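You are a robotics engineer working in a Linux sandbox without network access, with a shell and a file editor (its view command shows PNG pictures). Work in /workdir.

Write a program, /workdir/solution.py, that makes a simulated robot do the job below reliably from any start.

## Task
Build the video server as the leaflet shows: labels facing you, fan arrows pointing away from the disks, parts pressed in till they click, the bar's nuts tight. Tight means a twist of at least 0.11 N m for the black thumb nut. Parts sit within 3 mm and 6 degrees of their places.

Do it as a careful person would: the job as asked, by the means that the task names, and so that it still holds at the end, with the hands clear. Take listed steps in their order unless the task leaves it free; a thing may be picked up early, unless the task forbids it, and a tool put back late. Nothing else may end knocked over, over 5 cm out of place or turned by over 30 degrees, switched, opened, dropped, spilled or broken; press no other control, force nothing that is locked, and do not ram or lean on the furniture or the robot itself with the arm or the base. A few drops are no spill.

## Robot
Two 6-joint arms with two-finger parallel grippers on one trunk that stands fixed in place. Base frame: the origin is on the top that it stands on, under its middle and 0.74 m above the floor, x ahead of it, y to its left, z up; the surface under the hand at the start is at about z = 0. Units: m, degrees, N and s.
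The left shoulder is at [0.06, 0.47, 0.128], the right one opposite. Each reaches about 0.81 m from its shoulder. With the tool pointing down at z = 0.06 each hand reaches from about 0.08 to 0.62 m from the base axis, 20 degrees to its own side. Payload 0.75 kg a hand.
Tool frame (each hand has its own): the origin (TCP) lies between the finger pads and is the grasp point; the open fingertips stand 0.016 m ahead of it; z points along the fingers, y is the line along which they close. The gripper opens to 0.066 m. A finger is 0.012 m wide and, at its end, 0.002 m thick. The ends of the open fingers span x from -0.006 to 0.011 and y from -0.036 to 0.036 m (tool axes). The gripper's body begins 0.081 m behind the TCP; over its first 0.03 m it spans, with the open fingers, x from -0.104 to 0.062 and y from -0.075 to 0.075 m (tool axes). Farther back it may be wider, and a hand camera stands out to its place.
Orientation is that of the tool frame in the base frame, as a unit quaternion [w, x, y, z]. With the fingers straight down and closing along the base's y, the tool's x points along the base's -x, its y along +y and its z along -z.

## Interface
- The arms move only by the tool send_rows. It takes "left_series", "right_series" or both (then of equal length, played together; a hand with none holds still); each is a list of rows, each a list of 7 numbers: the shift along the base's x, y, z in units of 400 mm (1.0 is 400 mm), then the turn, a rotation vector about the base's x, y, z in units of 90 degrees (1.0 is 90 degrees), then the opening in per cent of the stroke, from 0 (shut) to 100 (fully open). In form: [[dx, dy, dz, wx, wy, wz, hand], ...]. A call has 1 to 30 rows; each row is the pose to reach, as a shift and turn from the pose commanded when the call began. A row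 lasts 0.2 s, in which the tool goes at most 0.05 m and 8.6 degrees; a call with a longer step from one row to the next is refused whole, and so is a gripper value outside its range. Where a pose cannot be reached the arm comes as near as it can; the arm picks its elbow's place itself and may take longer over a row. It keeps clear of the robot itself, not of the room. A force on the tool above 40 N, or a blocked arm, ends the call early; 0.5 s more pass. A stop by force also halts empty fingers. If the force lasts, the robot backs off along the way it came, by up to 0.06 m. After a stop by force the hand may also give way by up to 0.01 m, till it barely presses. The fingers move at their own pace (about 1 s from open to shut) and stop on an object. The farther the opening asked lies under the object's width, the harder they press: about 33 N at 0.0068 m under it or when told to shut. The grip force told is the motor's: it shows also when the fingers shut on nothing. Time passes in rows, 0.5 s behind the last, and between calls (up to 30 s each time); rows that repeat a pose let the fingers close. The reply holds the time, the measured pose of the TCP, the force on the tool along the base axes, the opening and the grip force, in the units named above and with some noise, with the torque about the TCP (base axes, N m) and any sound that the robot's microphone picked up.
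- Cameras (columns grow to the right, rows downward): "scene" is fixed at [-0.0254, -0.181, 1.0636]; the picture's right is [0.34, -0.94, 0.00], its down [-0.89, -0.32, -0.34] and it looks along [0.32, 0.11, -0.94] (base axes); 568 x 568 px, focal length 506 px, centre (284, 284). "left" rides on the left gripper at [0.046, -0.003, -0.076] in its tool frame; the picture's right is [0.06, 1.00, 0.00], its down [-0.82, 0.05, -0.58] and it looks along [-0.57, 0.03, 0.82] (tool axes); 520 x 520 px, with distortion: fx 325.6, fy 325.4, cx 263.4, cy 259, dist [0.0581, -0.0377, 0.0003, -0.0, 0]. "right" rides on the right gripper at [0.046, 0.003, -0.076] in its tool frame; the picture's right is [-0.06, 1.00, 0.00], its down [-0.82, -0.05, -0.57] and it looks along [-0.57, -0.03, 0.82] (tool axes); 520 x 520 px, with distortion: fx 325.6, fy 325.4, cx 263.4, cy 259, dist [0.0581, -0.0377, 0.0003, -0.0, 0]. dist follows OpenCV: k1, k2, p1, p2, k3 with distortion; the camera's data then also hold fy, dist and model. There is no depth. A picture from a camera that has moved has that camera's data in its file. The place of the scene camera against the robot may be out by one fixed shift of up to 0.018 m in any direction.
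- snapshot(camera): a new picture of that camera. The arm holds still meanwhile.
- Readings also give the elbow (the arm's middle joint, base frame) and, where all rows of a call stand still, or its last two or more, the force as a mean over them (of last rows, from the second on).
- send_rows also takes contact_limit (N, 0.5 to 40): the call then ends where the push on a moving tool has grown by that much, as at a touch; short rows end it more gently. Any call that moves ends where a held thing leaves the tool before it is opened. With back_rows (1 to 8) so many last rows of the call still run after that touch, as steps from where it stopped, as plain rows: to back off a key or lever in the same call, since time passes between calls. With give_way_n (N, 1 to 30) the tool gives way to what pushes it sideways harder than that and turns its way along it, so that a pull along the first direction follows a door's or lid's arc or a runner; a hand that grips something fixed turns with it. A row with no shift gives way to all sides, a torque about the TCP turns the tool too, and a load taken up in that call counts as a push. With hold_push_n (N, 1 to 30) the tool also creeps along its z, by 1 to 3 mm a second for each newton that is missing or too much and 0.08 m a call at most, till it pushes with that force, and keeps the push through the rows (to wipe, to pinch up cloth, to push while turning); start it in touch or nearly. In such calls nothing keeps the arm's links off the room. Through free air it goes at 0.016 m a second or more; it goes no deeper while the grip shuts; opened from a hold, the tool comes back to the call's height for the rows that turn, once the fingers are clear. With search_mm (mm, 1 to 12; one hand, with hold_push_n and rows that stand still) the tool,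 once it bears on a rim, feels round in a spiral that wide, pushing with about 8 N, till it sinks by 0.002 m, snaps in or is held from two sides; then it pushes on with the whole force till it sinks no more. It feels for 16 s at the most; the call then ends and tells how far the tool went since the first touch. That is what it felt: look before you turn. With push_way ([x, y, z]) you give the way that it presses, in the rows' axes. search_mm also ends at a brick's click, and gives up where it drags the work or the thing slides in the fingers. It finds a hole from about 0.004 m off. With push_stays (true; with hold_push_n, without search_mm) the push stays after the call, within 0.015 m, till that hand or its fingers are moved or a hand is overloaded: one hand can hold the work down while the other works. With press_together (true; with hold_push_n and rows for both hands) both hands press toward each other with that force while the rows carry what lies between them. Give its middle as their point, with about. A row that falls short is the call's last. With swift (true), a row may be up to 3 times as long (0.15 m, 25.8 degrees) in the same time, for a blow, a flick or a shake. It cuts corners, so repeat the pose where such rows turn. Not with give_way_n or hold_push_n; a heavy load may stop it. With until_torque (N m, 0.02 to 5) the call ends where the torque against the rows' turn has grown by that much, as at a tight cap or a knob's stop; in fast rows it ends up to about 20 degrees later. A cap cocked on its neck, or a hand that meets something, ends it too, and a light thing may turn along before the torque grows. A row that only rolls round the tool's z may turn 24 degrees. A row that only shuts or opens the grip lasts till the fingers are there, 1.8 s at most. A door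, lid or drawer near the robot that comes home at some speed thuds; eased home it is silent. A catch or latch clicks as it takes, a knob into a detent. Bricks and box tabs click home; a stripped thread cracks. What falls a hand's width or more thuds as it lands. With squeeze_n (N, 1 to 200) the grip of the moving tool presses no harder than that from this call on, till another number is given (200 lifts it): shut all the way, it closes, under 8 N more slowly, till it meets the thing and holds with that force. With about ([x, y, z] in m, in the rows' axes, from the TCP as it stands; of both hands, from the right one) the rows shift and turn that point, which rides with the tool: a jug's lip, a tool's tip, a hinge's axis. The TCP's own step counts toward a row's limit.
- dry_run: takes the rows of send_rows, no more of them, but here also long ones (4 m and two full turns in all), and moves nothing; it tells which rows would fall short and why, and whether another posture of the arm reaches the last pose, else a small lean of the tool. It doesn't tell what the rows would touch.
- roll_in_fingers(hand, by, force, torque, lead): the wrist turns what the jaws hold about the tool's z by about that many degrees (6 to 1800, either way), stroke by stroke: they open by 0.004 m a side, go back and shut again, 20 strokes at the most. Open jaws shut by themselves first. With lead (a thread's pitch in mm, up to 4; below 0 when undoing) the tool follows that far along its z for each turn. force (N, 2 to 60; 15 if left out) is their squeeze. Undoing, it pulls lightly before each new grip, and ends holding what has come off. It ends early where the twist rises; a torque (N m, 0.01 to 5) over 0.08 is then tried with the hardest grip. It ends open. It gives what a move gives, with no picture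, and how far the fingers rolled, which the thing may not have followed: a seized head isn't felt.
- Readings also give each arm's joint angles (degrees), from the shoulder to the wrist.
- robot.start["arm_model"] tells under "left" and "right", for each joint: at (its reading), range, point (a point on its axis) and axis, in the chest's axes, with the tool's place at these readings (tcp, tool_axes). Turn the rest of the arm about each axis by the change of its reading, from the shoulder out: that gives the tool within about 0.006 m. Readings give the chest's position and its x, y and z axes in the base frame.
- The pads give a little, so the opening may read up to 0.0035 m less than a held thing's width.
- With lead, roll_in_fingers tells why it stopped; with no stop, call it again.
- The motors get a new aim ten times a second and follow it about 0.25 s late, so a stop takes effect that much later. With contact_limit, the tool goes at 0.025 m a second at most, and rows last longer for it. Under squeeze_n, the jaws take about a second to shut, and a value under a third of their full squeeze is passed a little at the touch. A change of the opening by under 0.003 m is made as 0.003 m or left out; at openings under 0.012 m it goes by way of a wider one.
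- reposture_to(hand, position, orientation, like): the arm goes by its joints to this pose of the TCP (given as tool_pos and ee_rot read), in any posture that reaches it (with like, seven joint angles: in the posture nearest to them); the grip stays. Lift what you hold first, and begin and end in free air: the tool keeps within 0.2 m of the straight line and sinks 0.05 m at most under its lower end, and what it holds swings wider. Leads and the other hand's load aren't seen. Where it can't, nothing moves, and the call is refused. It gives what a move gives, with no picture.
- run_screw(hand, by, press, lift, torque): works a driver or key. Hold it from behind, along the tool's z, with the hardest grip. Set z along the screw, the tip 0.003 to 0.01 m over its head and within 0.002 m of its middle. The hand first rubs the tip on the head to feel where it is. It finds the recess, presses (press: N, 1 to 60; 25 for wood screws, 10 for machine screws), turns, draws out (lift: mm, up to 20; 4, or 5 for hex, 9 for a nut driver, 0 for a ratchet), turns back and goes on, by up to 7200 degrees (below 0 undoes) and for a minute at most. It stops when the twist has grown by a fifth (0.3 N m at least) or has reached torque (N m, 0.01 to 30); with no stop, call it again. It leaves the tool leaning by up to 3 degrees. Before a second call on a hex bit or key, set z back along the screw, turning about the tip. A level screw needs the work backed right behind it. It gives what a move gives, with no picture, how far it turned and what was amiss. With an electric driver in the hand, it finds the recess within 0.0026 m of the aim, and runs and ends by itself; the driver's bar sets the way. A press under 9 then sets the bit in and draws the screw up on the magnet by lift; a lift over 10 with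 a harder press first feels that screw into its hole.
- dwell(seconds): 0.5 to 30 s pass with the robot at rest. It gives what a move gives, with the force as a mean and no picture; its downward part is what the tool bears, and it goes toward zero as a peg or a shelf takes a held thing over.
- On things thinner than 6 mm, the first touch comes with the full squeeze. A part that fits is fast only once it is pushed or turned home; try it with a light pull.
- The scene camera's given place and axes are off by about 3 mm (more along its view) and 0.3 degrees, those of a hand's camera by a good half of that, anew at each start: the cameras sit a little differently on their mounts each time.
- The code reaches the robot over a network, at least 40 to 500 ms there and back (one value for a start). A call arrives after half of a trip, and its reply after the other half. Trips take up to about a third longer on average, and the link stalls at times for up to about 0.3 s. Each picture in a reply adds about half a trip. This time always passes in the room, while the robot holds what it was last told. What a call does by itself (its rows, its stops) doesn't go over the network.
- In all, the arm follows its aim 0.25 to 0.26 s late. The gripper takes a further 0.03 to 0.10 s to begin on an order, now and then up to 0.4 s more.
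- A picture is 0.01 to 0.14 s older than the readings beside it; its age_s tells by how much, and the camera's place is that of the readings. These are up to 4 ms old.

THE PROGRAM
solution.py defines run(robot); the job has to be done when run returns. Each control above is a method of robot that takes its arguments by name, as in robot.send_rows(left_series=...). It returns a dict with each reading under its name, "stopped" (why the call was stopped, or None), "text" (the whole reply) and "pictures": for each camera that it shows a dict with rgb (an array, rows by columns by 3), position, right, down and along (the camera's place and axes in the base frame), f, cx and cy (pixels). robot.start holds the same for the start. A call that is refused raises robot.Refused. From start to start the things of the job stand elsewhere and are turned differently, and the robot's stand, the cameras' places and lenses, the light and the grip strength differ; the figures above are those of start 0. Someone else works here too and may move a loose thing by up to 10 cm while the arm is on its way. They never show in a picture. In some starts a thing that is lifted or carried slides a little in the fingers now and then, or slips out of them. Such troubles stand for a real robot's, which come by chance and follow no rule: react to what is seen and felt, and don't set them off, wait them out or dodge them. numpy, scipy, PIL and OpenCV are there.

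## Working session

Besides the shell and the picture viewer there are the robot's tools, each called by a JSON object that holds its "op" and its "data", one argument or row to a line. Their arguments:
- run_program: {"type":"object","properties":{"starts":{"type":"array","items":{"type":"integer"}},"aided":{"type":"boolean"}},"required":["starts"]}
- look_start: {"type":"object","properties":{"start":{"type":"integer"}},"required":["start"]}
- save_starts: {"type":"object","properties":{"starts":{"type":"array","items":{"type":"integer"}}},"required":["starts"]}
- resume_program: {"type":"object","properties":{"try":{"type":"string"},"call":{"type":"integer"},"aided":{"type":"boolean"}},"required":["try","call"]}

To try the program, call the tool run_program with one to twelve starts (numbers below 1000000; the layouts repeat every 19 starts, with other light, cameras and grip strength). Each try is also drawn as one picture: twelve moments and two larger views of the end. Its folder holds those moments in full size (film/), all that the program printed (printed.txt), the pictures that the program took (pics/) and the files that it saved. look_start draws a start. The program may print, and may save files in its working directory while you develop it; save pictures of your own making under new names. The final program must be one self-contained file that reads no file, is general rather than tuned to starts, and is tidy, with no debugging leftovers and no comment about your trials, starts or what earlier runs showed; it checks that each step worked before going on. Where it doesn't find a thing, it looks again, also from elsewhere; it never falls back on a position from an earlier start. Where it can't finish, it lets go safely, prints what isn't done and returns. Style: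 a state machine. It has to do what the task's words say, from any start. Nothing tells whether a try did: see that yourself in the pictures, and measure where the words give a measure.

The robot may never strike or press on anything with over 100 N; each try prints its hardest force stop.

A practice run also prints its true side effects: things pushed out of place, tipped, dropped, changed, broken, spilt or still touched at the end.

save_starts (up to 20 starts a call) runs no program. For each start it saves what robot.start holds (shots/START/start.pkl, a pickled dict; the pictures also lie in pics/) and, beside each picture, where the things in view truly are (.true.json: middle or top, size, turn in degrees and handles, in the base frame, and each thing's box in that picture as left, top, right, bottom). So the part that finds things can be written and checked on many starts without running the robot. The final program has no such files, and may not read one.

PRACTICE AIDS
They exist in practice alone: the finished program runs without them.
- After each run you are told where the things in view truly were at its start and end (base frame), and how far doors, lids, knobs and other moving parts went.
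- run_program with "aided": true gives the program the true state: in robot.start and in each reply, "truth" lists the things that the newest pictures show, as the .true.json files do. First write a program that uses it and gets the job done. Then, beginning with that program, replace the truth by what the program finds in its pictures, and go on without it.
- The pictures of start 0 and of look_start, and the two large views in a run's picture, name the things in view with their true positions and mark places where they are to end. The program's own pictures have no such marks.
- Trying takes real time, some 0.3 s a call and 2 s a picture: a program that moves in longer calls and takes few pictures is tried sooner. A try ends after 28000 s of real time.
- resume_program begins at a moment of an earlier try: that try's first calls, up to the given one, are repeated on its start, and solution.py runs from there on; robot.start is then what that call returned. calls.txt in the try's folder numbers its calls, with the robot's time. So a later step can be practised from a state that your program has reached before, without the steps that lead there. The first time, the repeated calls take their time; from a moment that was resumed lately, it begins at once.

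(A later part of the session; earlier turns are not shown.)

```bash
cd /workdir; for s in 1 3 ; do echo "#### $s"; cut -c1-165 runs/012_start$s/out.txt | grep -v "^      [a-z]* [a-z].* share .* ev \|Not done\|release  \|check  \| is in\|! None | snap" | sed 's/ q \[\[.*//; s/cpu  0\../ /; s/  */ /g; s/clicked/c/; s/ ev \[0.\]//' ; done
```

```text
#### 1
 38 49.1 cpu 11.4 l survey missing {}
 38 49.1 l plan heat sink right w40 ->seat [-64. -90. 35.] cost 0.2 tilt 1/0
 41 65.1 r approach heat sink [ 130.2 -205.1 22.1] up [-0. 0. 1.] share 0.92
 45 71.6 r grasp width 39.0 miss [-0.1 0.3 -0.1 -0. 0. -0.1]
 47 76.3 r carry share 0.76 in hand [ 0. -0.1 -0.2 0.4 -0.5 0.1]
 51 82.1 r insert height -0.3 miss [-0.1 -0.1 -0. -0.2 -0.3 -0.1] c False F [5.3, 11.1, -4.6]
 56 86.6 r plan push pin right w13 ->spot [ 80. -280. 15.] cost 20.5 tilt 8/8
 58 89.7 r approach push pin [ 121. -131.5 14.5] up [ 1. 0. -0.] share 0.80
 61 94.5 r grasp width 11.6 miss [-0.1 -0.7 -0.2 -0.3 -0.1 -0.2]
 63 99.4 r carry share 0.62 in hand [-0.6 0.6 0.6 -0.3 -0.8 0.8]
 65 102.2 r set_down height -0.3 miss [ 0.3 0.1 0.1 -0.1 -0.3 -0.3] c False F [-6.3, -2.6, 3.7]
 68 105.8 r plan push pin right w13 ->rack [ 135. -340. 19.] cost 14.0 tilt 45/45
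 70 108.3 r approach push pin [ 80.9 -280.3 14.3] up [ 1. -0. 0.] share 0.93
 73 113.1 r grasp width 11.7 miss [-0.3 -1.2 0.7 0.1 0.3 -0.1]
 75 118.8 r carry share 0.48 in hand [-0.4 0.1 0.5 -0.2 0.4 0.2]
 79 124.3 r insert height 0.5 miss [-0. 0. 0. -0. 0.1 0.1] c False F [1.3, -0.4, 5.1]
 82 127.8 r plan push pin right w13 ->seat [ -64. -126. 30.] cost 1.6 tilt 0/0
 84 131.2 r approach push pin [ 135.3 -340.4 19.1] up [ 0. -0. 1.] share 0.99
 87 136.0 r grasp width 11.6 miss [-0.6 1.1 0.2 0.1 -0. 0.1]
 89 141.1 r carry share 0.80 in hand [-2.6 -0.4 3.8 0.4 2.6 0. ]
 89 141.1 r plan push pin right w12 ->seat [ -64. -126. 30.] cost 1.9 tilt 0/3
 92 149.5 r carry share 0.68 in hand [ 0.4 -0.1 -0.1 0.2 -2.4 0. ]
 96 155.2 r insert height 1.8 miss [-0.3 -0.3 0. -0.3 -0. 0. ] c False F [0.0, -1.2, 9.3]
 98 158.8 r press height -6.5 miss [-0.5 -0.8 0. -0.1 0.1 0.2] c True F [-0.7, -2.6, 27.9]
 101 162.6 r plan push pin right w21 ->spot [-180. 120. 7.] cost 14.4 tilt 30/15
 103 168.7 r approach push pin [ 222.7 -258.1 6.6] up [0.96 0.26 0.01] share 0.96
 107 174.7 r grasp width 19.9 miss [ 2.3 -2.2 1.9 0. -0.6 -0.6]
 110 182.6 r carry share 0.31 in hand [ 0.7 0.4 1.2 -0. 0.2 0.3]
 112 185.3 r set_down height 0.6 miss [-0.2 1.1 0. 0.4 -0.2 0.2] c True F [0.5, 0.4, 4.0]
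 115 189.2 r plan push pin left w13 ->seat [-64. -54. 30.] cost 7.0 tilt 53/38
 119 201.2 l approach push pin [-180.2 119.9 6.3] up [ 1. -0. -0.] share 0.86
 122 205.7 l grasp width 11.6 miss [-1. -1. 1.6 -0.2 -0.2 -0.5]
 125 214.9 l carry share 0.68 in hand [-0.4 -0. 0.5 0.1 -2.2 0.1]
 ! stopped in row 3 (left hand): it sank and bears again, or is held from two sides; the comm | snap | []
 ? stopped in row 3 (left hand): it sank and bears again, or is held from two sides; the commanded pose is now the measured one
 129 227.9 l insert height 0.0 miss [ 0. 0. 0. -0. -0. 0.] c True F [-1.1, 3.2, -0.3]
 129 227.9 l press height 0.0 miss [ 0. 0. 0. -0. -0. 0.] c True F [-1.1, 3.2, -0.3]
 132 231.9 l plan memory module right w4 ->seat [-16. -90. 33.] cost 0.3 tilt 2/0
 136 244.3 r approach memory module [ -13.2 -305.5 23.4] up [-0.03 0. 1. ] share 0.69 ev [11. -7.]
 139 249.3 r grasp width 2.5 miss [ 0.1 0.6 0.5 -0.1 0.2 0. ]
 141 253.7 r carry share 0.77 in hand [ 0.8 -0.1 0.6 0.5 -0.3 -0.1] ev [11. -7.]
 ! stopped in row 3 (right hand): it sank and bears again, or is held from two sides; the com | None | []
 ? stopped in row 3 (right hand): it sank and bears again, or is held from two sides; the commanded pose is now the measured one
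 148 266.9 r insert height 4.9 miss [ 0.2 -0.1 0. 0.3 -0.1 0. ] c False F [0.3, -1.2, 10.3]
 150 270.6 r press height -0.2 miss [-0.2 0.2 -0. 0. -0.2 0.2] c True F [3.0, 2.8, 29.0]
 155 277.8 r examine memory module [ -55.6 -305.6 23.2] up [-0.02 0. 1. ] share 0.74 ev [ 0. -15.]
 155 277.8 r plan memory module right w4 ->seat [ 12. -90. 33.] cost 0.3 tilt 1/0
 157 281.2 r approach memory module [ -55.3 -305.7 23.2] up [-0.02 0. 1. ] share 0.67 ev [ 0. -15.]
 160 286.2 r grasp width 2.5 miss [-0.1 0.2 0.4 0.2 -0. 0.3]
 162 290.8 r carry share 0.68 in hand [ 0.1 -0. 0.4 0.2 -0.3 -0.2] ev [ 0. -15.]
 165 295.5 r insert height 5.9 miss [ 0.5 0.3 0. 0.4 -0.4 -0. ] c False F [0.7, 0.2, 11.9]
 167 299.3 r press height -0.2 miss [-0.2 0.2 -0. -0.1 0.1 0.1] c True F [2.0, 1.2, 29.0]
 172 305.9 r examine camera power card [ 31.9 -310.5 34.2] up [ 0.01 -0. 1. ] share 0.72 ev [ 1. -24.]
 172 305.9 r plan camera power card right w2 ->seat [ 42. -90. 44.] cost 0.3 tilt 1/0
 174 309.3 r approach camera power card [ 32.1 -310.1 34.3] up [ 0. -0.01 1. ] share 0.51 ev [ 1. -24.]
 177 314.5 r grasp width 0.2 miss [-0.4 0.8 -0.1 0.1 -0. -0. ]
 179 320.1 r carry share 0.74 in hand [ 1.1 -0.2 -0.6 0.1 -0. -0.1] ev [ 1. -24.]
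 182 324.8 r insert height 5.9 miss [ 0.8 -0.2 0. 0.1 -0.2 0.1] c False F [0.4, -0.2, 13.0]
 183 327.1 r press height 1.1 miss [-0.3 0.2 -0. -0.2 0.3 0.1] c True F [3.6, 3.6, 16.4]
 188 333.9 r examine power module [ 65.9 -364.5 21.2] up [1. 0. 0.02] share 0.91 ev [ 0. -250. -59. -301.]
 188 333.9 r plan power module right w46 ->spot [ 40. -440. 46.] cost 23.6 tilt 45/45
 191 340.1 r approach power module [ 66. -364.9 21.5] up [ 1. -0. 0.] share 0.89 ev [ 0. -286. -59. -337.]
 195 346.4 r grasp width 45.5 miss [ 0.7 0.1 -0.2 0.1 -0.3 0. ]
 197 352.3 r carry share 0.85 in hand [-0.3 0.3 0. -0.4 0.4 0.1] ev [ 0. -286. -59. -337.]
 199 355.1 r set_down height 0.4 miss [ 1. 0.7 0. 0.1 -0.1 -0.1] c True F [2.0, 0.5, 7.9]
 202 358.9 r plan power module right w26 ->spot [ 200. -440. 23.] cost 12.8 tilt 45/45
 204 363.8 r approach power module [ 40.4 -439.4 46. ] up [-0. -1. -0.] share 0.94 ev [ 0. -286. -59. -337.]
 207 368.4 r grasp width 25.5 miss [-0.2 0.5 0.2 0.1 -0. 0.4]
 209 375.1 r carry share 0.83 in hand [ 0.9 -0.1 -0.1 -0.1 0.4 0.2] ev [ 0. -286. -59. -337.]
 211 377.9 r set_down height 1.1 miss [ 0.6 0.2 -0. -0.2 -0.2 0.1] c True F [-0.9, 0.7, 6.6]
 214 382.3 r plan power module right w26 ->seat [ 78. -90. 41.] cost 1.9 tilt 8/8
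 216 384.9 r approach power module [ 200.9 -440.6 23.7] up [ 0. -0.01 1. ] share 0.94 ev [ 35. -250. -59. -337.]
 220 390.8 r grasp width 25.5 miss [ 0.6 0.6 -0.4 0.1 -0.2 0.2]
 222 397.2 r carry share 0.81 in hand [ 0.2 0. -1.1 -0. 0.2 0.1] ev [ 63. -223. -59. -337.]
 225 401.7 r insert height 5.1 miss [-0.8 -0.1 0. 0.1 -0.1 0. ] c False F [-0.2, -1.1, 12.6]
 226 403.8 r press height 0.4 miss [-0.7 -0.1 -0. -0.2 0.3 0.4] c True F [3.4, 4.8, 13.5]
 229 407.3 r plan case fan right w25 ->seat [42. -6. 46.] cost 0.6 tilt 10/10
 231 411.2 r approach case fan [ 35.4 -205.4 37.3] up [-0.01 -0.01 1. ] share 0.75 ev [237. 14. 38. -19. -51. -82. -42. -67.]
 234 416.0 r grasp width 24.0 miss [ 0.1 -0.1 0.7 0.1 0. 0.3]
 236 420.6 r carry share 0.75 in hand [-0.1 -0.1 0.6 -0.4 0.2 -0.1] ev [260. 14. 38. -19. -60. -82. -42. -67.]
 240 426.5 r insert height -0.2 miss [-0.1 -0.3 -0. 0.2 0.1 0.5] c False F [0.8, -0.2, 3.9]
 241 428.8 r press height -1.7 miss [ 0.4 0. -0. 0. 0.2 0.1] c True F [4.5, 7.2, 21.4]
 244 432.3 r plan case fan right w25 ->seat [-42. -6. 46.] cost 0.3 tilt 0/0
 246 434.8 r approach case fan [ -54.8 -205.2 37.1] up [-0.01 -0. 1. ] share 0.76 ev [218. 43. 43. 43. -47. -34. -34. -34.]
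 250 440.7 r grasp width 24.0 miss [ 0. -0. 0.1 0.3 0.2 0. ]
 252 444.8 r carry share 0.65 in hand [-0.5 -0.2 0.1 0.1 0.1 -0.1] ev [241. 43. 43. 43. -60. -34. -34. -34.]
 258 452.9 r insert height 0.2 miss [ 0.6 -0. -0. 0.2 0.1 0.1] c False F [1.1, 1.1, 4.6]
 259 455.2 r press height -1.8 miss [ 0.4 -0.1 0. -0.1 -0.1 0. ] c True F [0.3, 0.3, 20.9]
 262 458.7 r plan red disk left w15 ->seat [-54. 84. 56.] cost 1.7 tilt 0/0
 265 466.1 l approach red disk [ -5.3 304.8 46.7] up [0.01 0.01 1. ] share 0.81 ev [100. -41.]
 268 471.2 l grasp width 14.5 miss [ 0.4 0.1 0.7 -0.2 -0. -0.3]
 270 475.9 l carry share 0.99 in hand [ 0.4 0.1 0. 0.1 0.4 -0.2] ev [111. -52.]
 273 480.9 l insert height 1.9 miss [ 0.5 -0.2 -0. 0.1 0. 0. ] c False F [0.7, -3.0, 7.3]
 274 483.4 l press height 0.7 miss [ 0. 0.1 -0. 0.1 -0. 0. ] c True F [-4.0, 8.8, 20.4]
 277 487.7 l plan yellow disk left w15 ->seat [-18. 84. 56.] cost 0.2 tilt 0/0
 279 490.4 l approach yellow disk [ 84.9 304.7 46.9] up [0. 0.01 1. ] share 0.93 ev [ 43. -43.]
 282 495.1 l grasp width 14.5 miss [-0.2 -0.4 0.5 -0.1 0. 0.1]
 284 500.9 l carry share 1.00 in hand [ 1.1 0.1 -0.5 -0.1 0.3 0. ] ev [ 53. -55.]
 289 508.4 l insert height 1.9 miss [ 0.4 0.1 0. -0.1 -0.1 -0. ] c False F [2.2, -3.5, 9.2]
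 290 510.8 l press height 0.9 miss [-0.1 0.1 -0. 0. -0. -0. ] c True F [1.7, -3.2, 26.2]
 293 514.8 l plan green disk left w15 ->seat [18. 84. 56.] cost 0.2 tilt 0/0
 295 517.3 l approach green disk [-50.2 304.9 46.7] up [0. 0. 1.] share 0.73 ev [ 61. -52.]
 298 522.2 l grasp width 14.5 miss [-0.5 -0.2 1. -0.2 0.1 0.2]
 300 526.9 l carry share 0.99 in hand [ 0.7 0.1 0.3 -0.2 0.5 0.1] ev [ 72. -64.]
 306 535.7 l insert height 2.4 miss [-0.1 -0.2 -0. 0.1 -0. 0.1] c False F [3.7, -3.7, 7.8]
 307 538.1 l press height 1.0 miss [-0.2 -0.2 -0. 0.1 0.1 0.1] c True F [0.5, 0.4, 22.9]
 310 542.5 l plan blue disk left w15 ->seat [54. 84. 56.] cost 1.8 tilt 5/5
 312 544.9 l approach blue disk [ 39.6 304.6 46.7] up [-0.01 0. 1. ] share 0.83 ev [ 28. -41.]
 315 549.8 l grasp width 14.5 miss [ 0.8 0.1 0.7 -0.3 0.1 0.2]
 moved chassis [ 3. 2. -0.1 0. -0. -1.4]
 317 554.5 l carry share 0.95 in hand [ 0.6 -0.1 0.1 0.1 0.5 0.2] ev [ 38. -55.]
 ! stopped in row 3 (left hand): it sank and bears again, or is held from two sides; the comm | None | []
 ? stopped in row 3 (left hand): it sank and bears again, or is held from two sides; the commanded pose is now the measured one
 323 571.5 l insert height 19.9 miss [-0.6 -3.4 0.2 -1.6 -1. 0.3] c False F [-7.4, 8.5, 17.8]
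 ! stopped in row 5 (left hand): the force on the tool passed its limit at 40 N (the readings | None | []
 326 593.2 l press height 13.3 miss [ 0.4 -5.2 0.1 -0.4 1.1 -0.1] c False F [-6.8, 8.2, 4.9]
Trouble in press: the blue disk does not click
 moved chassis [-3.3 -1.2 -0.1 0. 0. 1.1]
 329 595.5 l recover 
 329 595.5 l plan blue disk left w16 ->rack [-50. 305. 46.] cost 11.4 tilt 7/30
 331 600.6 l carry share 0.84 in hand [-1.2 -2.2 0.8 1.5 1.2 3.4] ev [ 45. -79.]
 336 608.2 l insert height 1.0 miss [-0.2 -0.3 -0. -0.1 0.5 0.1] c False F [1.5, 0.5, 2.9]
 339 611.7 l plan blue disk left w15 ->seat [54. 84. 56.] cost 4.1 tilt 25/25
 341 618.8 l approach blue disk [-50.7 305. 46.5] up [0.01 0. 1. ] share 0.86 ev [ 62. -95.]
 344 623.9 l grasp width 14.5 miss [-0. 0.1 0.9 0.1 0.4 0.1]
 346 628.6 l carry share 0.93 in hand [ 0.1 0.1 0.3 -0.2 -0.1 -0. ] ev [ 75. -107.]
 350 634.8 l insert height 2.1 miss [ 0.1 0.1 -0. -0.2 -0.1 0.2] c False F [-0.1, 1.2, 5.7]
 351 637.2 l press height 0.7 miss [-0.2 -0. -0. -0.1 0.1 -0.1] c True F [0.7, -0.5, 21.7]
 354 641.2 l plan disk clamp bar left w18 ->seat [ 0. 85. 97.] cost 0.3 tilt 0/0
 356 645.5 l approach disk clamp bar [ 10.2 205.8 19.3] up [ 0.01 -0. 1. ] share 0.95
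 359 650.9 l grasp width 17.0 miss [ 0.1 0.5 -1. 0.2 0.2 -0. ]
 361 654.5 l carry share 0.69 in hand [ 0.1 0.1 -1.7 -0.1 0.1 -0.1]
 364 658.8 l insert height -0.2 miss [ 0.4 -0.5 0. -0.1 -0. 0.1] c False F [7.7, -11.3, 2.6]
 369 664.6 l plan thumb nut left w20 ->seat [-84. 85. 105.] cost 0.1 tilt 0/0
 371 667.8 l approach thumb nut [-86.3 347.4 14.2] up [-0. 0. 1.] share 0.95
 374 672.5 l grasp width 18.9 miss [-0.1 0.2 0.4 -0.1 0.1 -0.2]
 376 678.3 l carry share 0.84 in hand [-0.3 0. -0.4 -0.2 -0.5 -0. ]
 378 681.4 l insert height 5.8 miss [-0.1 -0.4 -0. -0.3 -0.2 -0.2] c False F [2.8, -5.4, 11.2]
 ! stopped in row 16 (left hand): the torque grew by the amount asked; the commanded pose is | None | []
 ! stopped in row 4 (left hand): the torque grew by the amount asked; the commanded pose is n | None | []
 ! stopped in row 6 (left hand): the torque grew by the amount asked; the commanded pose is n | None | []
 431 773.3 l screw 
 436 777.9 l plan thumb nut left w20 ->seat [ 84. 84. 105.] cost 0.7 tilt 0/5
 438 781.9 l approach thumb nut [160.9 304.2 14.3] up [-0. -0. 1.] share 0.92
 441 786.5 l grasp width 18.7 miss [ 0. 0.2 0.7 -0.2 0.1 -0.3]
 moved chassis [ 0.4 -0.5 0.1 -0. 0. 0.7]
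 443 792.8 l carry share 0.72 in hand [-0.2 -0. -0.2 -0. 2.1 0. ]
 445 795.8 l insert height 5.1 miss [ 0.2 0.5 -0. -0. -0.2 -0. ] c False F [8.0, -8.7, 13.9]
 moved chassis [ 2.2 3. 0.1 -0. 0. 0.9]
 481 864.8 l screw 
Trouble in screw: the nut is not on its stud
 483 867.1 l recover 
 485 868.7 l examine thumb nut [ 84.5 89.2 105.4] up [-0. 0. 1.] share 0.27
 487 872.5 l search missing {'thumb nut': 1} at [84.46 89.16]
 489 875.2 l search missing {'thumb nut': 1} at [112.15 147.52]
 491 878.2 l search missing {'thumb nut': 1} at [140. -8.]
 493 882.4 l search missing {'thumb nut': 1} at [ 85.4 343.48]
 495 885.5 l search missing {'thumb nut': 1} at [ 59.77 346.89]
 497 889.5 l search missing {'thumb nut': 1} at [ 10. 178.]
 499 892.7 l search missing {'thumb nut': 1} at [ 12.75 346.59]
 501 895.6 cpu 1.0 l search missing {'thumb nut': 1} at [ 12.49 250.09]
 504 902.1 r search missing {'thumb nut': 1} at [-238. -294.]
 507 907.6 l search missing {'thumb nut': 1} at [-30.64 337.43]
 510 914.1 r search missing {'thumb nut': 1} at [112.49 -68.08]
 513 921.0 l search missing {'thumb nut': 1} at [-252. 208.]
 516 928.0 r search missing {'thumb nut': 1} at [-258. -76.]
 519 934.0 l search missing {'thumb nut': 1} at [-136. 518.]
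 521 938.5 l search missing {'thumb nut': 1} at [324. 518.]
 524 945.4 r search missing {'thumb nut': 1} at [-106. -474.]
 527 950.6 l search missing {'thumb nut': 1} at [-202. 360.]
 529 953.6 l search missing {'thumb nut': 1} at [-264. 84.]
 531 958.6 l search missing {'thumb nut': 1} at [184. 134.]
 534 966.7 r search missing {'thumb nut': 1} at [ 328. -410.]
 536 969.4 r search missing {'thumb nut': 1} at [ 174. -180.]
 538 971.9 r search missing {'thumb nut': 1} at [ 112.09 -101.43]
 540 975.0 r search missing {'thumb nut': 1} at [-124. -164.]
 542 977.9 r search missing {'thumb nut': 1} at [ 30. -318.]
 544 980.1 r search missing {'thumb nut': 1} at [ 41.05 -277.21]
 546 983.3 r search missing {'thumb nut': 1} at [ 204. -482.]
 549 989.2 l search missing {'thumb nut': 1} at [-144. 266.]
 551 993.6 l search missing {'thumb nut': 1} at [182. 78.]
 553 999.2 l search missing {'thumb nut': 1} at [-294. 340.]
 556 1004.8 r search missing {'thumb nut': 1} at [ -66. -378.]
The thumb nut was not found.
 558 1008.7 r finish 
 558 1008.7 r give_up 
END left 1 setbacks 2 cpu 43 rss 287
#### 3
 38 48.9 cpu 17.0 l survey missing {'case fan': 1, 'blue disk': 1}
 40 66.5 l search missing {'case fan': 1} at [ 40.61 304.82]
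 42 70.6 l search missing {'case fan': 1} at [-274. 84.]
 44 75.9 l search missing {'case fan': 1} at [310. 434.]
 47 84.5 r search missing {'case fan': 1} at [ 314. -490.]
 49 87.9 r search missing {'case fan': 1} at [-124. -520.]
 51 91.1 r search missing {'case fan': 1} at [-264. -298.]
 54 96.7 l search missing {'case fan': 1} at [-60. 376.]
 56 100.8 l search missing {'case fan': 1} at [-180. -16.]
 58 103.5 l search missing {'case fan': 1} at [-42. 176.]
 58 103.5 l plan heat sink right w40 ->seat [-64. -90. 35.] cost 0.2 tilt 1/0
< truncated lines 201-236 >
...k and bears again, or is held from two sides; the commanded pose is now the measured one
 155 278.1 r insert height 2.7 miss [ 0.3 0.1 -0.1 0.2 -0.3 0.1] c False F [-4.9, -2.0, 7.0]
 158 282.2 r plan push pin right w13 ->seat [ -64. -126. 30.] cost 1.6 tilt 0/0
 moved tray [ 1. -2.4 -0. -0. -0. -0.1]
 160 286.5 r approach push pin [ 135.2 -290.8 19. ] up [ 0. -0. 1.] share 0.89
 163 291.1 r grasp width 11.5 miss [ 0.2 -0. -0.1 -0.1 0. 0. ]
 165 296.0 r carry share 0.79 in hand [-0.3 0. -0.1 0.5 -2. 0. ]
 168 300.0 r insert height 3.4 miss [ 0.2 1. 0. 0.4 -0.2 -0.1] c False F [1.2, 3.3, 9.6]
 169 301.9 r press height -2.0 miss [-0. 1. -0. -0.1 0. 0.1] c True F [0.2, 3.0, 11.4]
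 172 305.3 r plan push pin right w13 ->spot [-160. 20. 7.] cost 15.7 tilt 15/15
 174 309.9 r approach push pin [ 191.4 -341.3 6.4] up [ 1. -0. -0.] share 1.00
 178 315.6 r grasp width 11.5 miss [ 0.4 -0.6 -0.1 0. 0. -0.1]
 180 321.2 r carry share 0.97 in hand [-0. -0.2 0.8 -0.1 -0.8 0.4]
 182 323.7 r set_down height -1.2 miss [ 0.6 -0.6 -0. 0. 0. 0.3] c True F [0.3, -0.9, 6.5]
 185 327.1 r plan push pin left w13 ->seat [-64. -54. 30.] cost 8.3 tilt 53/38
 189 339.0 l approach push pin [-158.5 20. 6.4] up [ 1. -0. -0.] share 0.91
 194 345.9 l grasp width 11.5 miss [-1. -0.6 1.6 -0.4 -0.2 -0.2]
 197 353.5 l carry share 0.51 in hand [ 0. -0.5 0.8 0.2 -0.4 -0.1]
 ! stopped in row 3 (left hand): it sank and bears again, or is held from two sides; the comm | snap | []
 ? stopped in row 3 (left hand): it sank and bears again, or is held from two sides; the commanded pose is now the measured one
 203 364.9 l insert height 0.5 miss [ 0. -0. 0. 0. -0. -0.] c True F [-5.4, 5.2, -1.2]
 203 364.9 l press height 0.5 miss [ 0. -0. 0. 0. -0. -0.] c True F [-5.4, 5.2, -1.2]
 206 368.4 l plan memory module right w4 ->seat [-16. -90. 33.] cost 0.2 tilt 1/0
 209 376.2 r approach memory module [ -12.4 -306.2 23. ] up [ 0.02 -0.01 1. ] share 0.58 ev [18. 0.]
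 212 380.8 r grasp width 2.4 miss [-0.3 0.1 0.6 -0.4 0.1 0.1]
 214 385.3 r carry share 0.79 in hand [-0.4 -0.1 0.6 -0.2 -1. -0.2] ev [18. 0.]
 218 390.7 r insert height 5.2 miss [-0.4 -0.2 0. 0.1 -0.3 -0.1] c False F [1.2, 1.4, 11.3]
 219 392.7 r press height 0.1 miss [-0.9 -0. -0. -0.3 0.1 0.1] c True F [1.3, 3.1, 14.5]
 224 400.0 r examine memory module [ -54.8 -306.2 23.8] up [ 0. -0. 1.] share 0.75 ev [ 0. -6.]
 226 402.8 r examine memory module [ -55. -306.5 23.4] up [-0.01 0. 1. ] share 0.76 ev [ 0. -11.]
 226 402.8 r plan memory module right w4 ->seat [ 12. -90. 33.] cost 0.2 tilt 1/0
 228 406.2 r approach memory module [ -54.8 -306.3 23.4] up [-0.01 0. 1. ] share 0.73 ev [ 0. -11.]
 232 411.9 r grasp width 2.4 miss [ 0. -0.2 -0. 0. -0.1 -0.2]
 234 416.1 r carry share 0.69 in hand [-0.6 -0. -0.1 0.1 -0.4 -0.1] ev [ 0. -11.]
 238 421.7 r insert height 5.7 miss [ 0.5 -0.2 0. 0.1 -0. 0. ] c False F [1.1, 1.1, 12.1]
 239 423.7 r press height 0.6 miss [-0.4 0. -0. -0.4 0.2 0.1] c True F [1.8, 1.6, 15.5]
 244 430.6 r examine camera power card [ 32.4 -311.2 34.7] up [ 0.01 -0. 1. ] share 0.79 ev [ 6. -23.]
 244 430.6 r plan camera power card right w2 ->seat [ 42. -90. 44.] cost 0.2 tilt 1/0
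 246 433.9 r approach camera power card [ 32.4 -310.8 34.8] up [ 0. -0. 1.] share 0.51 ev [ 6. -23.]
 249 438.3 r grasp width 0.1 miss [-0.4 -0.6 0.7 -0.4 0.1 0.3]
 251 443.6 r carry share 0.69 in hand [-0.7 -0.1 0.5 -0.1 -0.6 -0.1] ev [ 6. -23.]
 255 449.2 r insert height 6.4 miss [ 0.6 -0.1 0. 0.2 -0.3 0.1] c False F [1.0, 0.5, 12.6]
 256 451.4 r press height 1.3 miss [-0.3 -0.1 -0. -0.2 0.4 0.2] c True F [4.6, 5.5, 17.9]
 259 454.7 r plan power module right w46 ->spot [ 20. -460. 46.] cost 24.9 tilt 42/45
 261 460.5 r approach power module [ 86.7 -428.7 18.1] up [ 1. -0.09 0. ] share 0.80 ev [ 22. -204. 0. -220.]
 261 460.5 r plan power module right w46 ->spot [ 20. -460. 46.] cost 24.6 tilt 40/45
 263 462.3 r approach power module [ 86.2 -428.1 18.4] up [ 1. -0.08 0. ] share 0.96 ev [ 22. -237. 0. -263.]
 267 467.9 r grasp width 45.4 miss [ 0.3 -1. -0.1 -0.4 0.4 0.1]
 269 473.5 r carry share 0.83 in hand [ 0.2 -0.4 0.3 0.2 0.1 0.2] ev [ 22. -237. 0. -263.]
 271 476.0 r set_down height 0.8 miss [-0.2 -0.3 -0. -0.4 0. 0.3] c True F [4.5, 1.4, 8.1]
 274 479.5 r plan power module right w26 ->spot [-200. -20. 23.] cost 14.2 tilt 45/45
 276 483.9 r approach power module [ 20.2 -461.1 46.4] up [ 0. -1. -0.] share 0.68 ev [ 22. -237. 0. -263.]
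 279 488.2 r grasp width 25.3 miss [-0.9 -0.6 -0.3 -0.2 0. -0. ]
 281 494.4 r carry share 0.56 in hand [ 0.1 -0.1 -0.9 -0.1 0.4 -0.3] ev [ 22. -237. 0. -263.]
 283 496.9 r set_down height 1.2 miss [ 0.9 0.4 0. -0.2 0. -0.2] c True F [-0.1, -0.1, 6.2]
 286 500.2 r plan power module right w26 ->seat [ 78. -90. 41.] cost 3.4 tilt 8/8
 288 503.2 r approach power module [-198.6 -19.4 22.7] up [-0. 0.01 -1. ] share 0.53 ev [ 0. -263. -20. -279.]
 288 503.2 r plan power module right w26 ->spot [-200. -180. 46.] cost 24.9 tilt 45/45
 291 514.3 r approach power module [-199. -19.1 22.3] up [ 0.01 -0.01 -1. ] share 0.99 ev [ 0. -263. -85. -344.]
 295 519.6 r grasp width 25.3 miss [-0.2 -0.4 -0. -0.2 0.4 -0.7]
 298 528.0 r carry share 1.00 in hand [-0.6 -0.2 -1. -0.1 -0.2 -0.2] ev [ 0. -263. -85. -344.]
 302 532.9 r set_down height 1.2 miss [-3. -0.9 -0. -0.2 0.3 -0.9] c True F [-0.2, 4.7, 10.0]
 305 536.8 r plan power module right w26 ->spot [-200. -180. 23.] cost 12.6 tilt 45/45
 307 541.8 r approach power module [-203.8 -180.6 47. ] up [-0. 1. 0.] share 0.86 ev [ 15. -248. -85. -344.]
 307 541.8 r plan power module right w26 ->spot [-200. -180. 23.] cost 12.6 tilt 45/45
 309 543.4 r approach power module [-203.8 -180.5 46.8] up [-0. 1. 0.] share 0.85 ev [ 30. -233. -85. -344.]
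 314 550.1 r grasp width 25.5 miss [-0. -0.1 0.3 -0.5 1.2 -1. ]
 316 555.9 r carry share 0.81 in hand [-0.1 -0.1 0.1 0.5 -0.2 -1. ] ev [ 50. -212. -85. -344.]
 321 562.0 r set_down height 1.3 miss [-3.5 -0.2 -0.1 -0.3 1. -0.6] c True F [2.6, 9.3, -2.7]
 324 565.7 r plan power module right w26 ->seat [ 78. -90. 41.] cost 1.8 tilt 8/8
 326 568.5 r approach power module [-207.4 -178.6 24. ] up [-0. -0.01 1. ] share 0.93 ev [ 84. -179. -85. -344.]
 326 568.5 r plan power module right w26 ->seat [ 78. -90. 41.] cost 1.8 tilt 7/8
 328 570.0 r approach power module [-207.2 -178.7 23.9] up [ 0. -0.01 1. ] share 0.94 ev [ 118. -145. -85. -344.]
 332 575.6 r grasp width 25.3 miss [-0.9 -0.2 -0.9 -0.3 0.2 -0.5]
 334 580.9 r carry share 0.76 in hand [-0.7 0. -1. -0.2 -0.1 -0.1] ev [ 145. -117. -85. -344.]
 338 586.4 r insert height 5.6 miss [-0.8 -0.9 0. 0.2 0.1 -0. ] c False F [-15.4, -15.9, 5.1]
 339 588.4 r press height 0.4 miss [-1. -0.5 -0. -0.4 0.2 -0.1] c True F [-2.3, -2.8, 12.7]
 342 591.7 r plan case fan right w60 ->seat [42. -6. 46.] cost 2.9 tilt 14/15
 344 593.7 r approach case fan [ 35.3 -204.3 37.6] up [-0. -0.01 1. ] share 0.64 ev [114. 53. 53. 53. -10. 0. 0. 0.]
 347 598.3 r grasp width 58.9 miss [-0.7 0.2 0.1 0.1 0.1 -0.2]
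 349 603.0 r carry share 0.72 in hand [-0. -0.2 0.2 0. 0.4 -0.1] ev [148. 63. 63. 63. -20. 0. 0. 0.]
 353 608.4 r insert height 1.5 miss [-0.2 0.8 -0. 0.4 -0.1 -0.2] c False F [0.1, 3.3, 3.8]
 354 610.5 r press height -1.5 miss [ 0.2 1. -0. 0. 0.2 -0.1] c True F [-4.8, -4.3, 14.4]
 357 613.8 r plan case fan right w60 ->spot [ 100. -440. 30.] cost 20.2 tilt 45/45
 359 618.2 r approach case fan [ 285.2 -279.8 12.3] up [ 0.01 -1. 0. ] share 0.64 ev [174. 90. 90. 67. 46. -20. 0. 0.]
 362 622.7 r grasp width 58.9 miss [-0.1 -0.9 -0.2 0.1 -0. -0.4]
 364 628.0 r carry share 0.68 in hand [-1.3 0.1 1.1 -0.2 1.5 -0.3] ev [174. 90. 90. 37. 46. -47. 0. 0.]
 366 630.5 r set_down height -0.3 miss [ 0.5 0.1 -0. -0.2 0.1 0.6] c True F [1.2, 2.2, 6.8]
 369 633.9 r plan case fan right w25 ->seat [-42. -6. 46.] cost 8.1 tilt 50/40
 371 637.8 r approach case fan [ 100.9 -439.8 29.7] up [-1. 0.01 -0. ] share 0.87 ev [174. 90. 90. 6. 46. -75. 0. 0.]
 375 643.1 r grasp width 23.8 miss [-0.2 -0.4 -0.6 -0.1 -0.1 -0. ]
 378 651.5 r carry share 0.77 in hand [ 0.3 -0. 0.3 0.2 0.5 0.3] ev [ 174. 90. 90. -24. 46. -101. 0. 0.]
 ! stopped in row 3 (right hand): it sank and bears again, or is held from two sides; the com | None | []
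 ? stopped in row 3 (right hand): it sank and bears again, or is held from two sides; the commanded pose is now the measured one
 386 665.8 r insert height 1.1 miss [-0. 0. -0. -0.1 -0.1 0.2] c False F [-1.9, 0.1, 5.8]
 387 668.0 r press height -0.7 miss [ 1.3 -0.5 -0. 0.1 -0.2 -0.2] c True F [0.0, 6.0, 23.0]
 390 671.3 r plan red disk left w15 ->seat [-54. 84. 56.] cost 1.7 tilt 0/0
 393 678.7 l approach red disk [ -5.2 304.1 46.6] up [ 0.01 -0. 1. ] share 0.83 ev [122. -96.]
 398 685.6 l grasp width 14.5 miss [-0.6 -0.3 -0.7 0. 0.1 0.1]
 400 691.1 l carry share 1.00 in hand [ 0.5 0.1 -2. -0.3 0.3 -0. ] ev [ 133. -108.]
 406 699.2 l insert height 2.0 miss [-0.2 -0.3 0. -0.1 0.1 -0.1] c False F [-1.4, 1.7, 7.5]
 407 701.6 l press height 0.8 miss [-0.1 -0.1 -0. 0.1 -0. 0.3] c True F [1.3, -0.5, 25.7]
 410 705.3 l plan yellow disk left w15 ->seat [-18. 84. 56.] cost 0.3 tilt 0/0
 412 708.5 l approach yellow disk [ 84.6 304.6 47.3] up [ 0.01 -0. 1. ] share 0.92 ev [ 38. -39.]
 418 716.6 l grasp width 14.5 miss [ 0.2 -0.2 -0.8 0. -0.1 -0. ]
 420 721.2 l carry share 1.00 in hand [ 0.4 0. -1.6 0.2 0.4 -0.2] ev [ 49. -51.]
 426 729.4 l insert height 2.3 miss [-0.2 0.2 0. -0.2 -0.1 0.1] c False F [3.7, -3.5, 10.8]
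 427 731.7 l press height 1.0 miss [ 0.1 0.3 -0. 0.1 -0.2 -0. ] c True F [-0.3, 2.4, 23.8]
 430 735.5 l plan green disk left w15 ->seat [18. 84. 56.] cost 0.2 tilt 0/0
 432 737.9 l approach green disk [-50.2 304. 46.5] up [0. 0. 1.] share 0.69 ev [ 60. -70.]
 435 742.4 l grasp width 14.5 miss [-0.6 1. 0.5 0. 0.2 -0.2]
 437 747.0 l carry share 0.98 in hand [-0.6 0. -0.7 -0.1 0.3 -0.1] ev [ 71. -84.]
 441 752.6 l insert height 2.2 miss [ 0.1 0.1 0. -0.1 -0. 0.1] c False F [3.6, -3.9, 9.8]
 442 755.0 l press height 1.1 miss [ 0. 0. -0. 0.1 -0. 0.1] c True F [-0.6, -0.2, 25.5]
 445 758.8 l plan blue disk left w15 ->seat [54. 84. 56.] cost 1.8 tilt 0/0
 447 761.2 l approach blue disk [ 40. 304.2 46.9] up [ 0.01 -0. 1. ] share 0.82 ev [ 53. -39.]
 452 768.2 l grasp width 14.5 miss [ 0.4 -1.3 -0.6 -0.1 -0.2 -0. ]
 moved chassis [ 2.6 2.2 -0.1 0. -0. -1.6]
 454 772.8 l carry share 0.96 in hand [ 1.4 0. -1.4 0.2 0.6 -0.1] ev [ 64. -51.]
 ! stopped in row 3 (left hand): it sank and bears again, or is held from two sides; the comm | None | []
 ? stopped in row 3 (left hand): it sank and bears again, or is held from two sides; the commanded pose is now the measured one
 459 787.1 l insert height 17.7 miss [-0. -6. 0.2 -1.6 -1.2 -0.7] c False F [-4.6, 3.7, 20.5]
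 462 807.8 l press height 13.1 miss [ 0.6 -8.2 -0.2 1.5 1.6 1. ] c False F [9.3, -2.2, 13.8]
Trouble in press: the blue disk does not click
 465 810.0 l recover 
 465 810.0 l plan blue disk left w16 ->seat [59. 85. 56.] cost 6.6 tilt 1/25
 moved chassis [ 3.1 -1.9 -0.1 0. 0. 1.3]
 467 813.3 l carry share 0.81 in hand [-0.1 -0.7 0.1 1. 0.1 -0.4] ev [ 83. -78.]
 473 836.4 l insert height 31.1 miss [ 6.2 2.5 -0. -1.1 0.7 -0.9] c False F [0.0, 0.4, 14.0]
Trouble in insert: the blue disk does not go in
 moved chassis [-5.1 -1.4 -0. 0. -0. 0.4]
 476 838.4 l recover 
 476 838.4 l plan blue disk left w16 ->rack [-50. 304. 46.] cost 12.3 tilt 26/27
 478 842.5 l carry share 0.98 in hand [ 0.1 -0.9 -0.1 1.2 0. -0.7] ev [ 101. -107.]
 483 849.4 l insert height 1.7 miss [ 0.6 -0.1 -0. -0.2 -0. 0. ] c False F [1.0, -0.6, 4.7]
 486 852.7 l plan blue disk left w15 ->seat [54. 83. 56.] cost 5.3 tilt 0/0
 488 854.9 l approach blue disk [-50.6 303.7 46.4] up [0.01 0. 1. ] share 0.80 ev [ 114. -122.]
 492 860.7 l grasp width 14.5 miss [ 0.7 -0.1 1.1 -0.2 -0.4 0.1]
 moved chassis [ 1.1 3.5 0. -0. 0. -2.1]
 494 865.3 l carry share 0.96 in hand [ 0.5 0. 0.3 0.2 0.4 -0. ] ev [ 125. -134.]
 ! stopped in row 3 (left hand): it sank and bears again, or is held from two sides; the comm | None | []
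 ? stopped in row 3 (left hand): it sank and bears again, or is held from two sides; the commanded pose is now the measured one
 502 882.7 l insert height 18.9 miss [-1.5 -5.4 0.2 -1.4 -1.2 -0.6] c False F [0.9, -2.4, 24.9]
 505 903.4 l press height 12.8 miss [-3.1 -7.5 -0.4 1.9 1.6 4.2] c False F [-3.1, 6.0, 10.7]
Trouble in press: the blue disk does not click
 moved chassis [ 1.7 0. 0. -0. 0. 0.6]
 508 905.6 l recover 
 508 905.6 l plan blue disk left w16 ->seat [59. 85. 56.] cost 6.3 tilt 1/22
 moved chassis [ 2.8 -2.8 0. -0. -0. 1.7]
 510 908.9 l carry share 0.83 in hand [-0.7 -0. 0.6 0.1 0.4 0.1] ev [ 144. -161.]
 ! stopped in row 3 (left hand): it sank and bears again, or is held from two sides; the comm | None | []
 ? stopped in row 3 (left hand): it sank and bears again, or is held from two sides; the commanded pose is now the measured one
 516 928.7 l insert height 2.2 miss [ 0.3 0. -0. -0.2 -0. 0.2] c False F [5.0, -2.7, 6.0]
 518 932.6 l press height 0.2 miss [ 0.9 -0.6 -0. -0.5 -0.1 0.3] c True F [4.1, -2.1, 33.2]
 521 937.0 l plan disk clamp bar left w18 ->seat [ 6. 84. 97.] cost 0.2 tilt 0/0
 523 941.6 l approach disk clamp bar [ 10.3 205.6 20.1] up [ 0. -0.01 1. ] share 0.95
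 527 947.4 l grasp width 16.9 miss [-0.4 -0.1 -0.1 -0. -0.1 -0.2]
 moved chassis [-5.9 0.8 0.1 -0. 0. -0.3]
 529 951.0 l carry share 0.69 in hand [-0.5 0.1 -0.7 -0.1 0.2 -0.3]
 534 957.3 l insert height 0.3 miss [ 0.2 0.1 -0. -0. 0.1 0.1] c False F [2.0, -2.2, 4.6]
 539 962.9 l plan thumb nut left w20 ->seat [-84. 84. 105.] cost 0.8 tilt 0/0
 541 969.5 l approach thumb nut [130.6 176.8 14.3] up [-0. 0. 1.] share 0.86
 545 975.0 l grasp width 18.0 miss [ 0.9 0.7 0.5 -0.1 -0.2 0.1]
 547 980.0 l carry share 0.57 in hand [-1.2 0. 0. -0.2 -0.8 -0. ]
 552 986.3 l insert height 5.0 miss [-0.1 -0.8 -0. -0.1 -0.1 -0. ] c False F [-3.5, 4.3, 4.8]
 ! stopped in row 10 (left hand): the torque grew by the amount asked; the commanded pose is | None | []
 ! stopped in row 5 (left hand): the torque grew by the amount asked; the commanded pose is n | None | []
 ! stopped in row 5 (left hand): the torque grew by the amount asked; the commanded pose is n | None | []
 616 1088.7 l screw 
 621 1093.8 l plan thumb nut left w20 ->seat [ 84. 84. 105.] cost 0.1 tilt 0/0
 623 1096.6 l approach thumb nut [-230.4 290.3 6.3] up [-0. -0. 1.] share 0.96
 626 1101.1 l grasp width 18.7 miss [ 0.1 0.4 1.6 -0. -0. -0.2]
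 629 1108.6 l carry share 0.88 in hand [-0.6 0.1 1. -0.1 0.2 -0. ]
 633 1113.7 l insert height 5.3 miss [ 0.1 0.3 0. -0.1 -0.2 0.1] c False F [9.0, -7.4, 13.2]
 ! stopped in row 16 (left hand): the torque grew by the amount asked; the commanded pose is | None | []
 ! stopped in row 4 (left hand): the torque grew by the amount asked; the commanded pose is n | None | []
 ! stopped in row 4 (left hand): the torque grew by the amount asked; the commanded pose is n | None | []
 680 1194.2 l screw 
 686 1202.4 l finish 
END left 0 setbacks 3 cpu 46 rss 374
```

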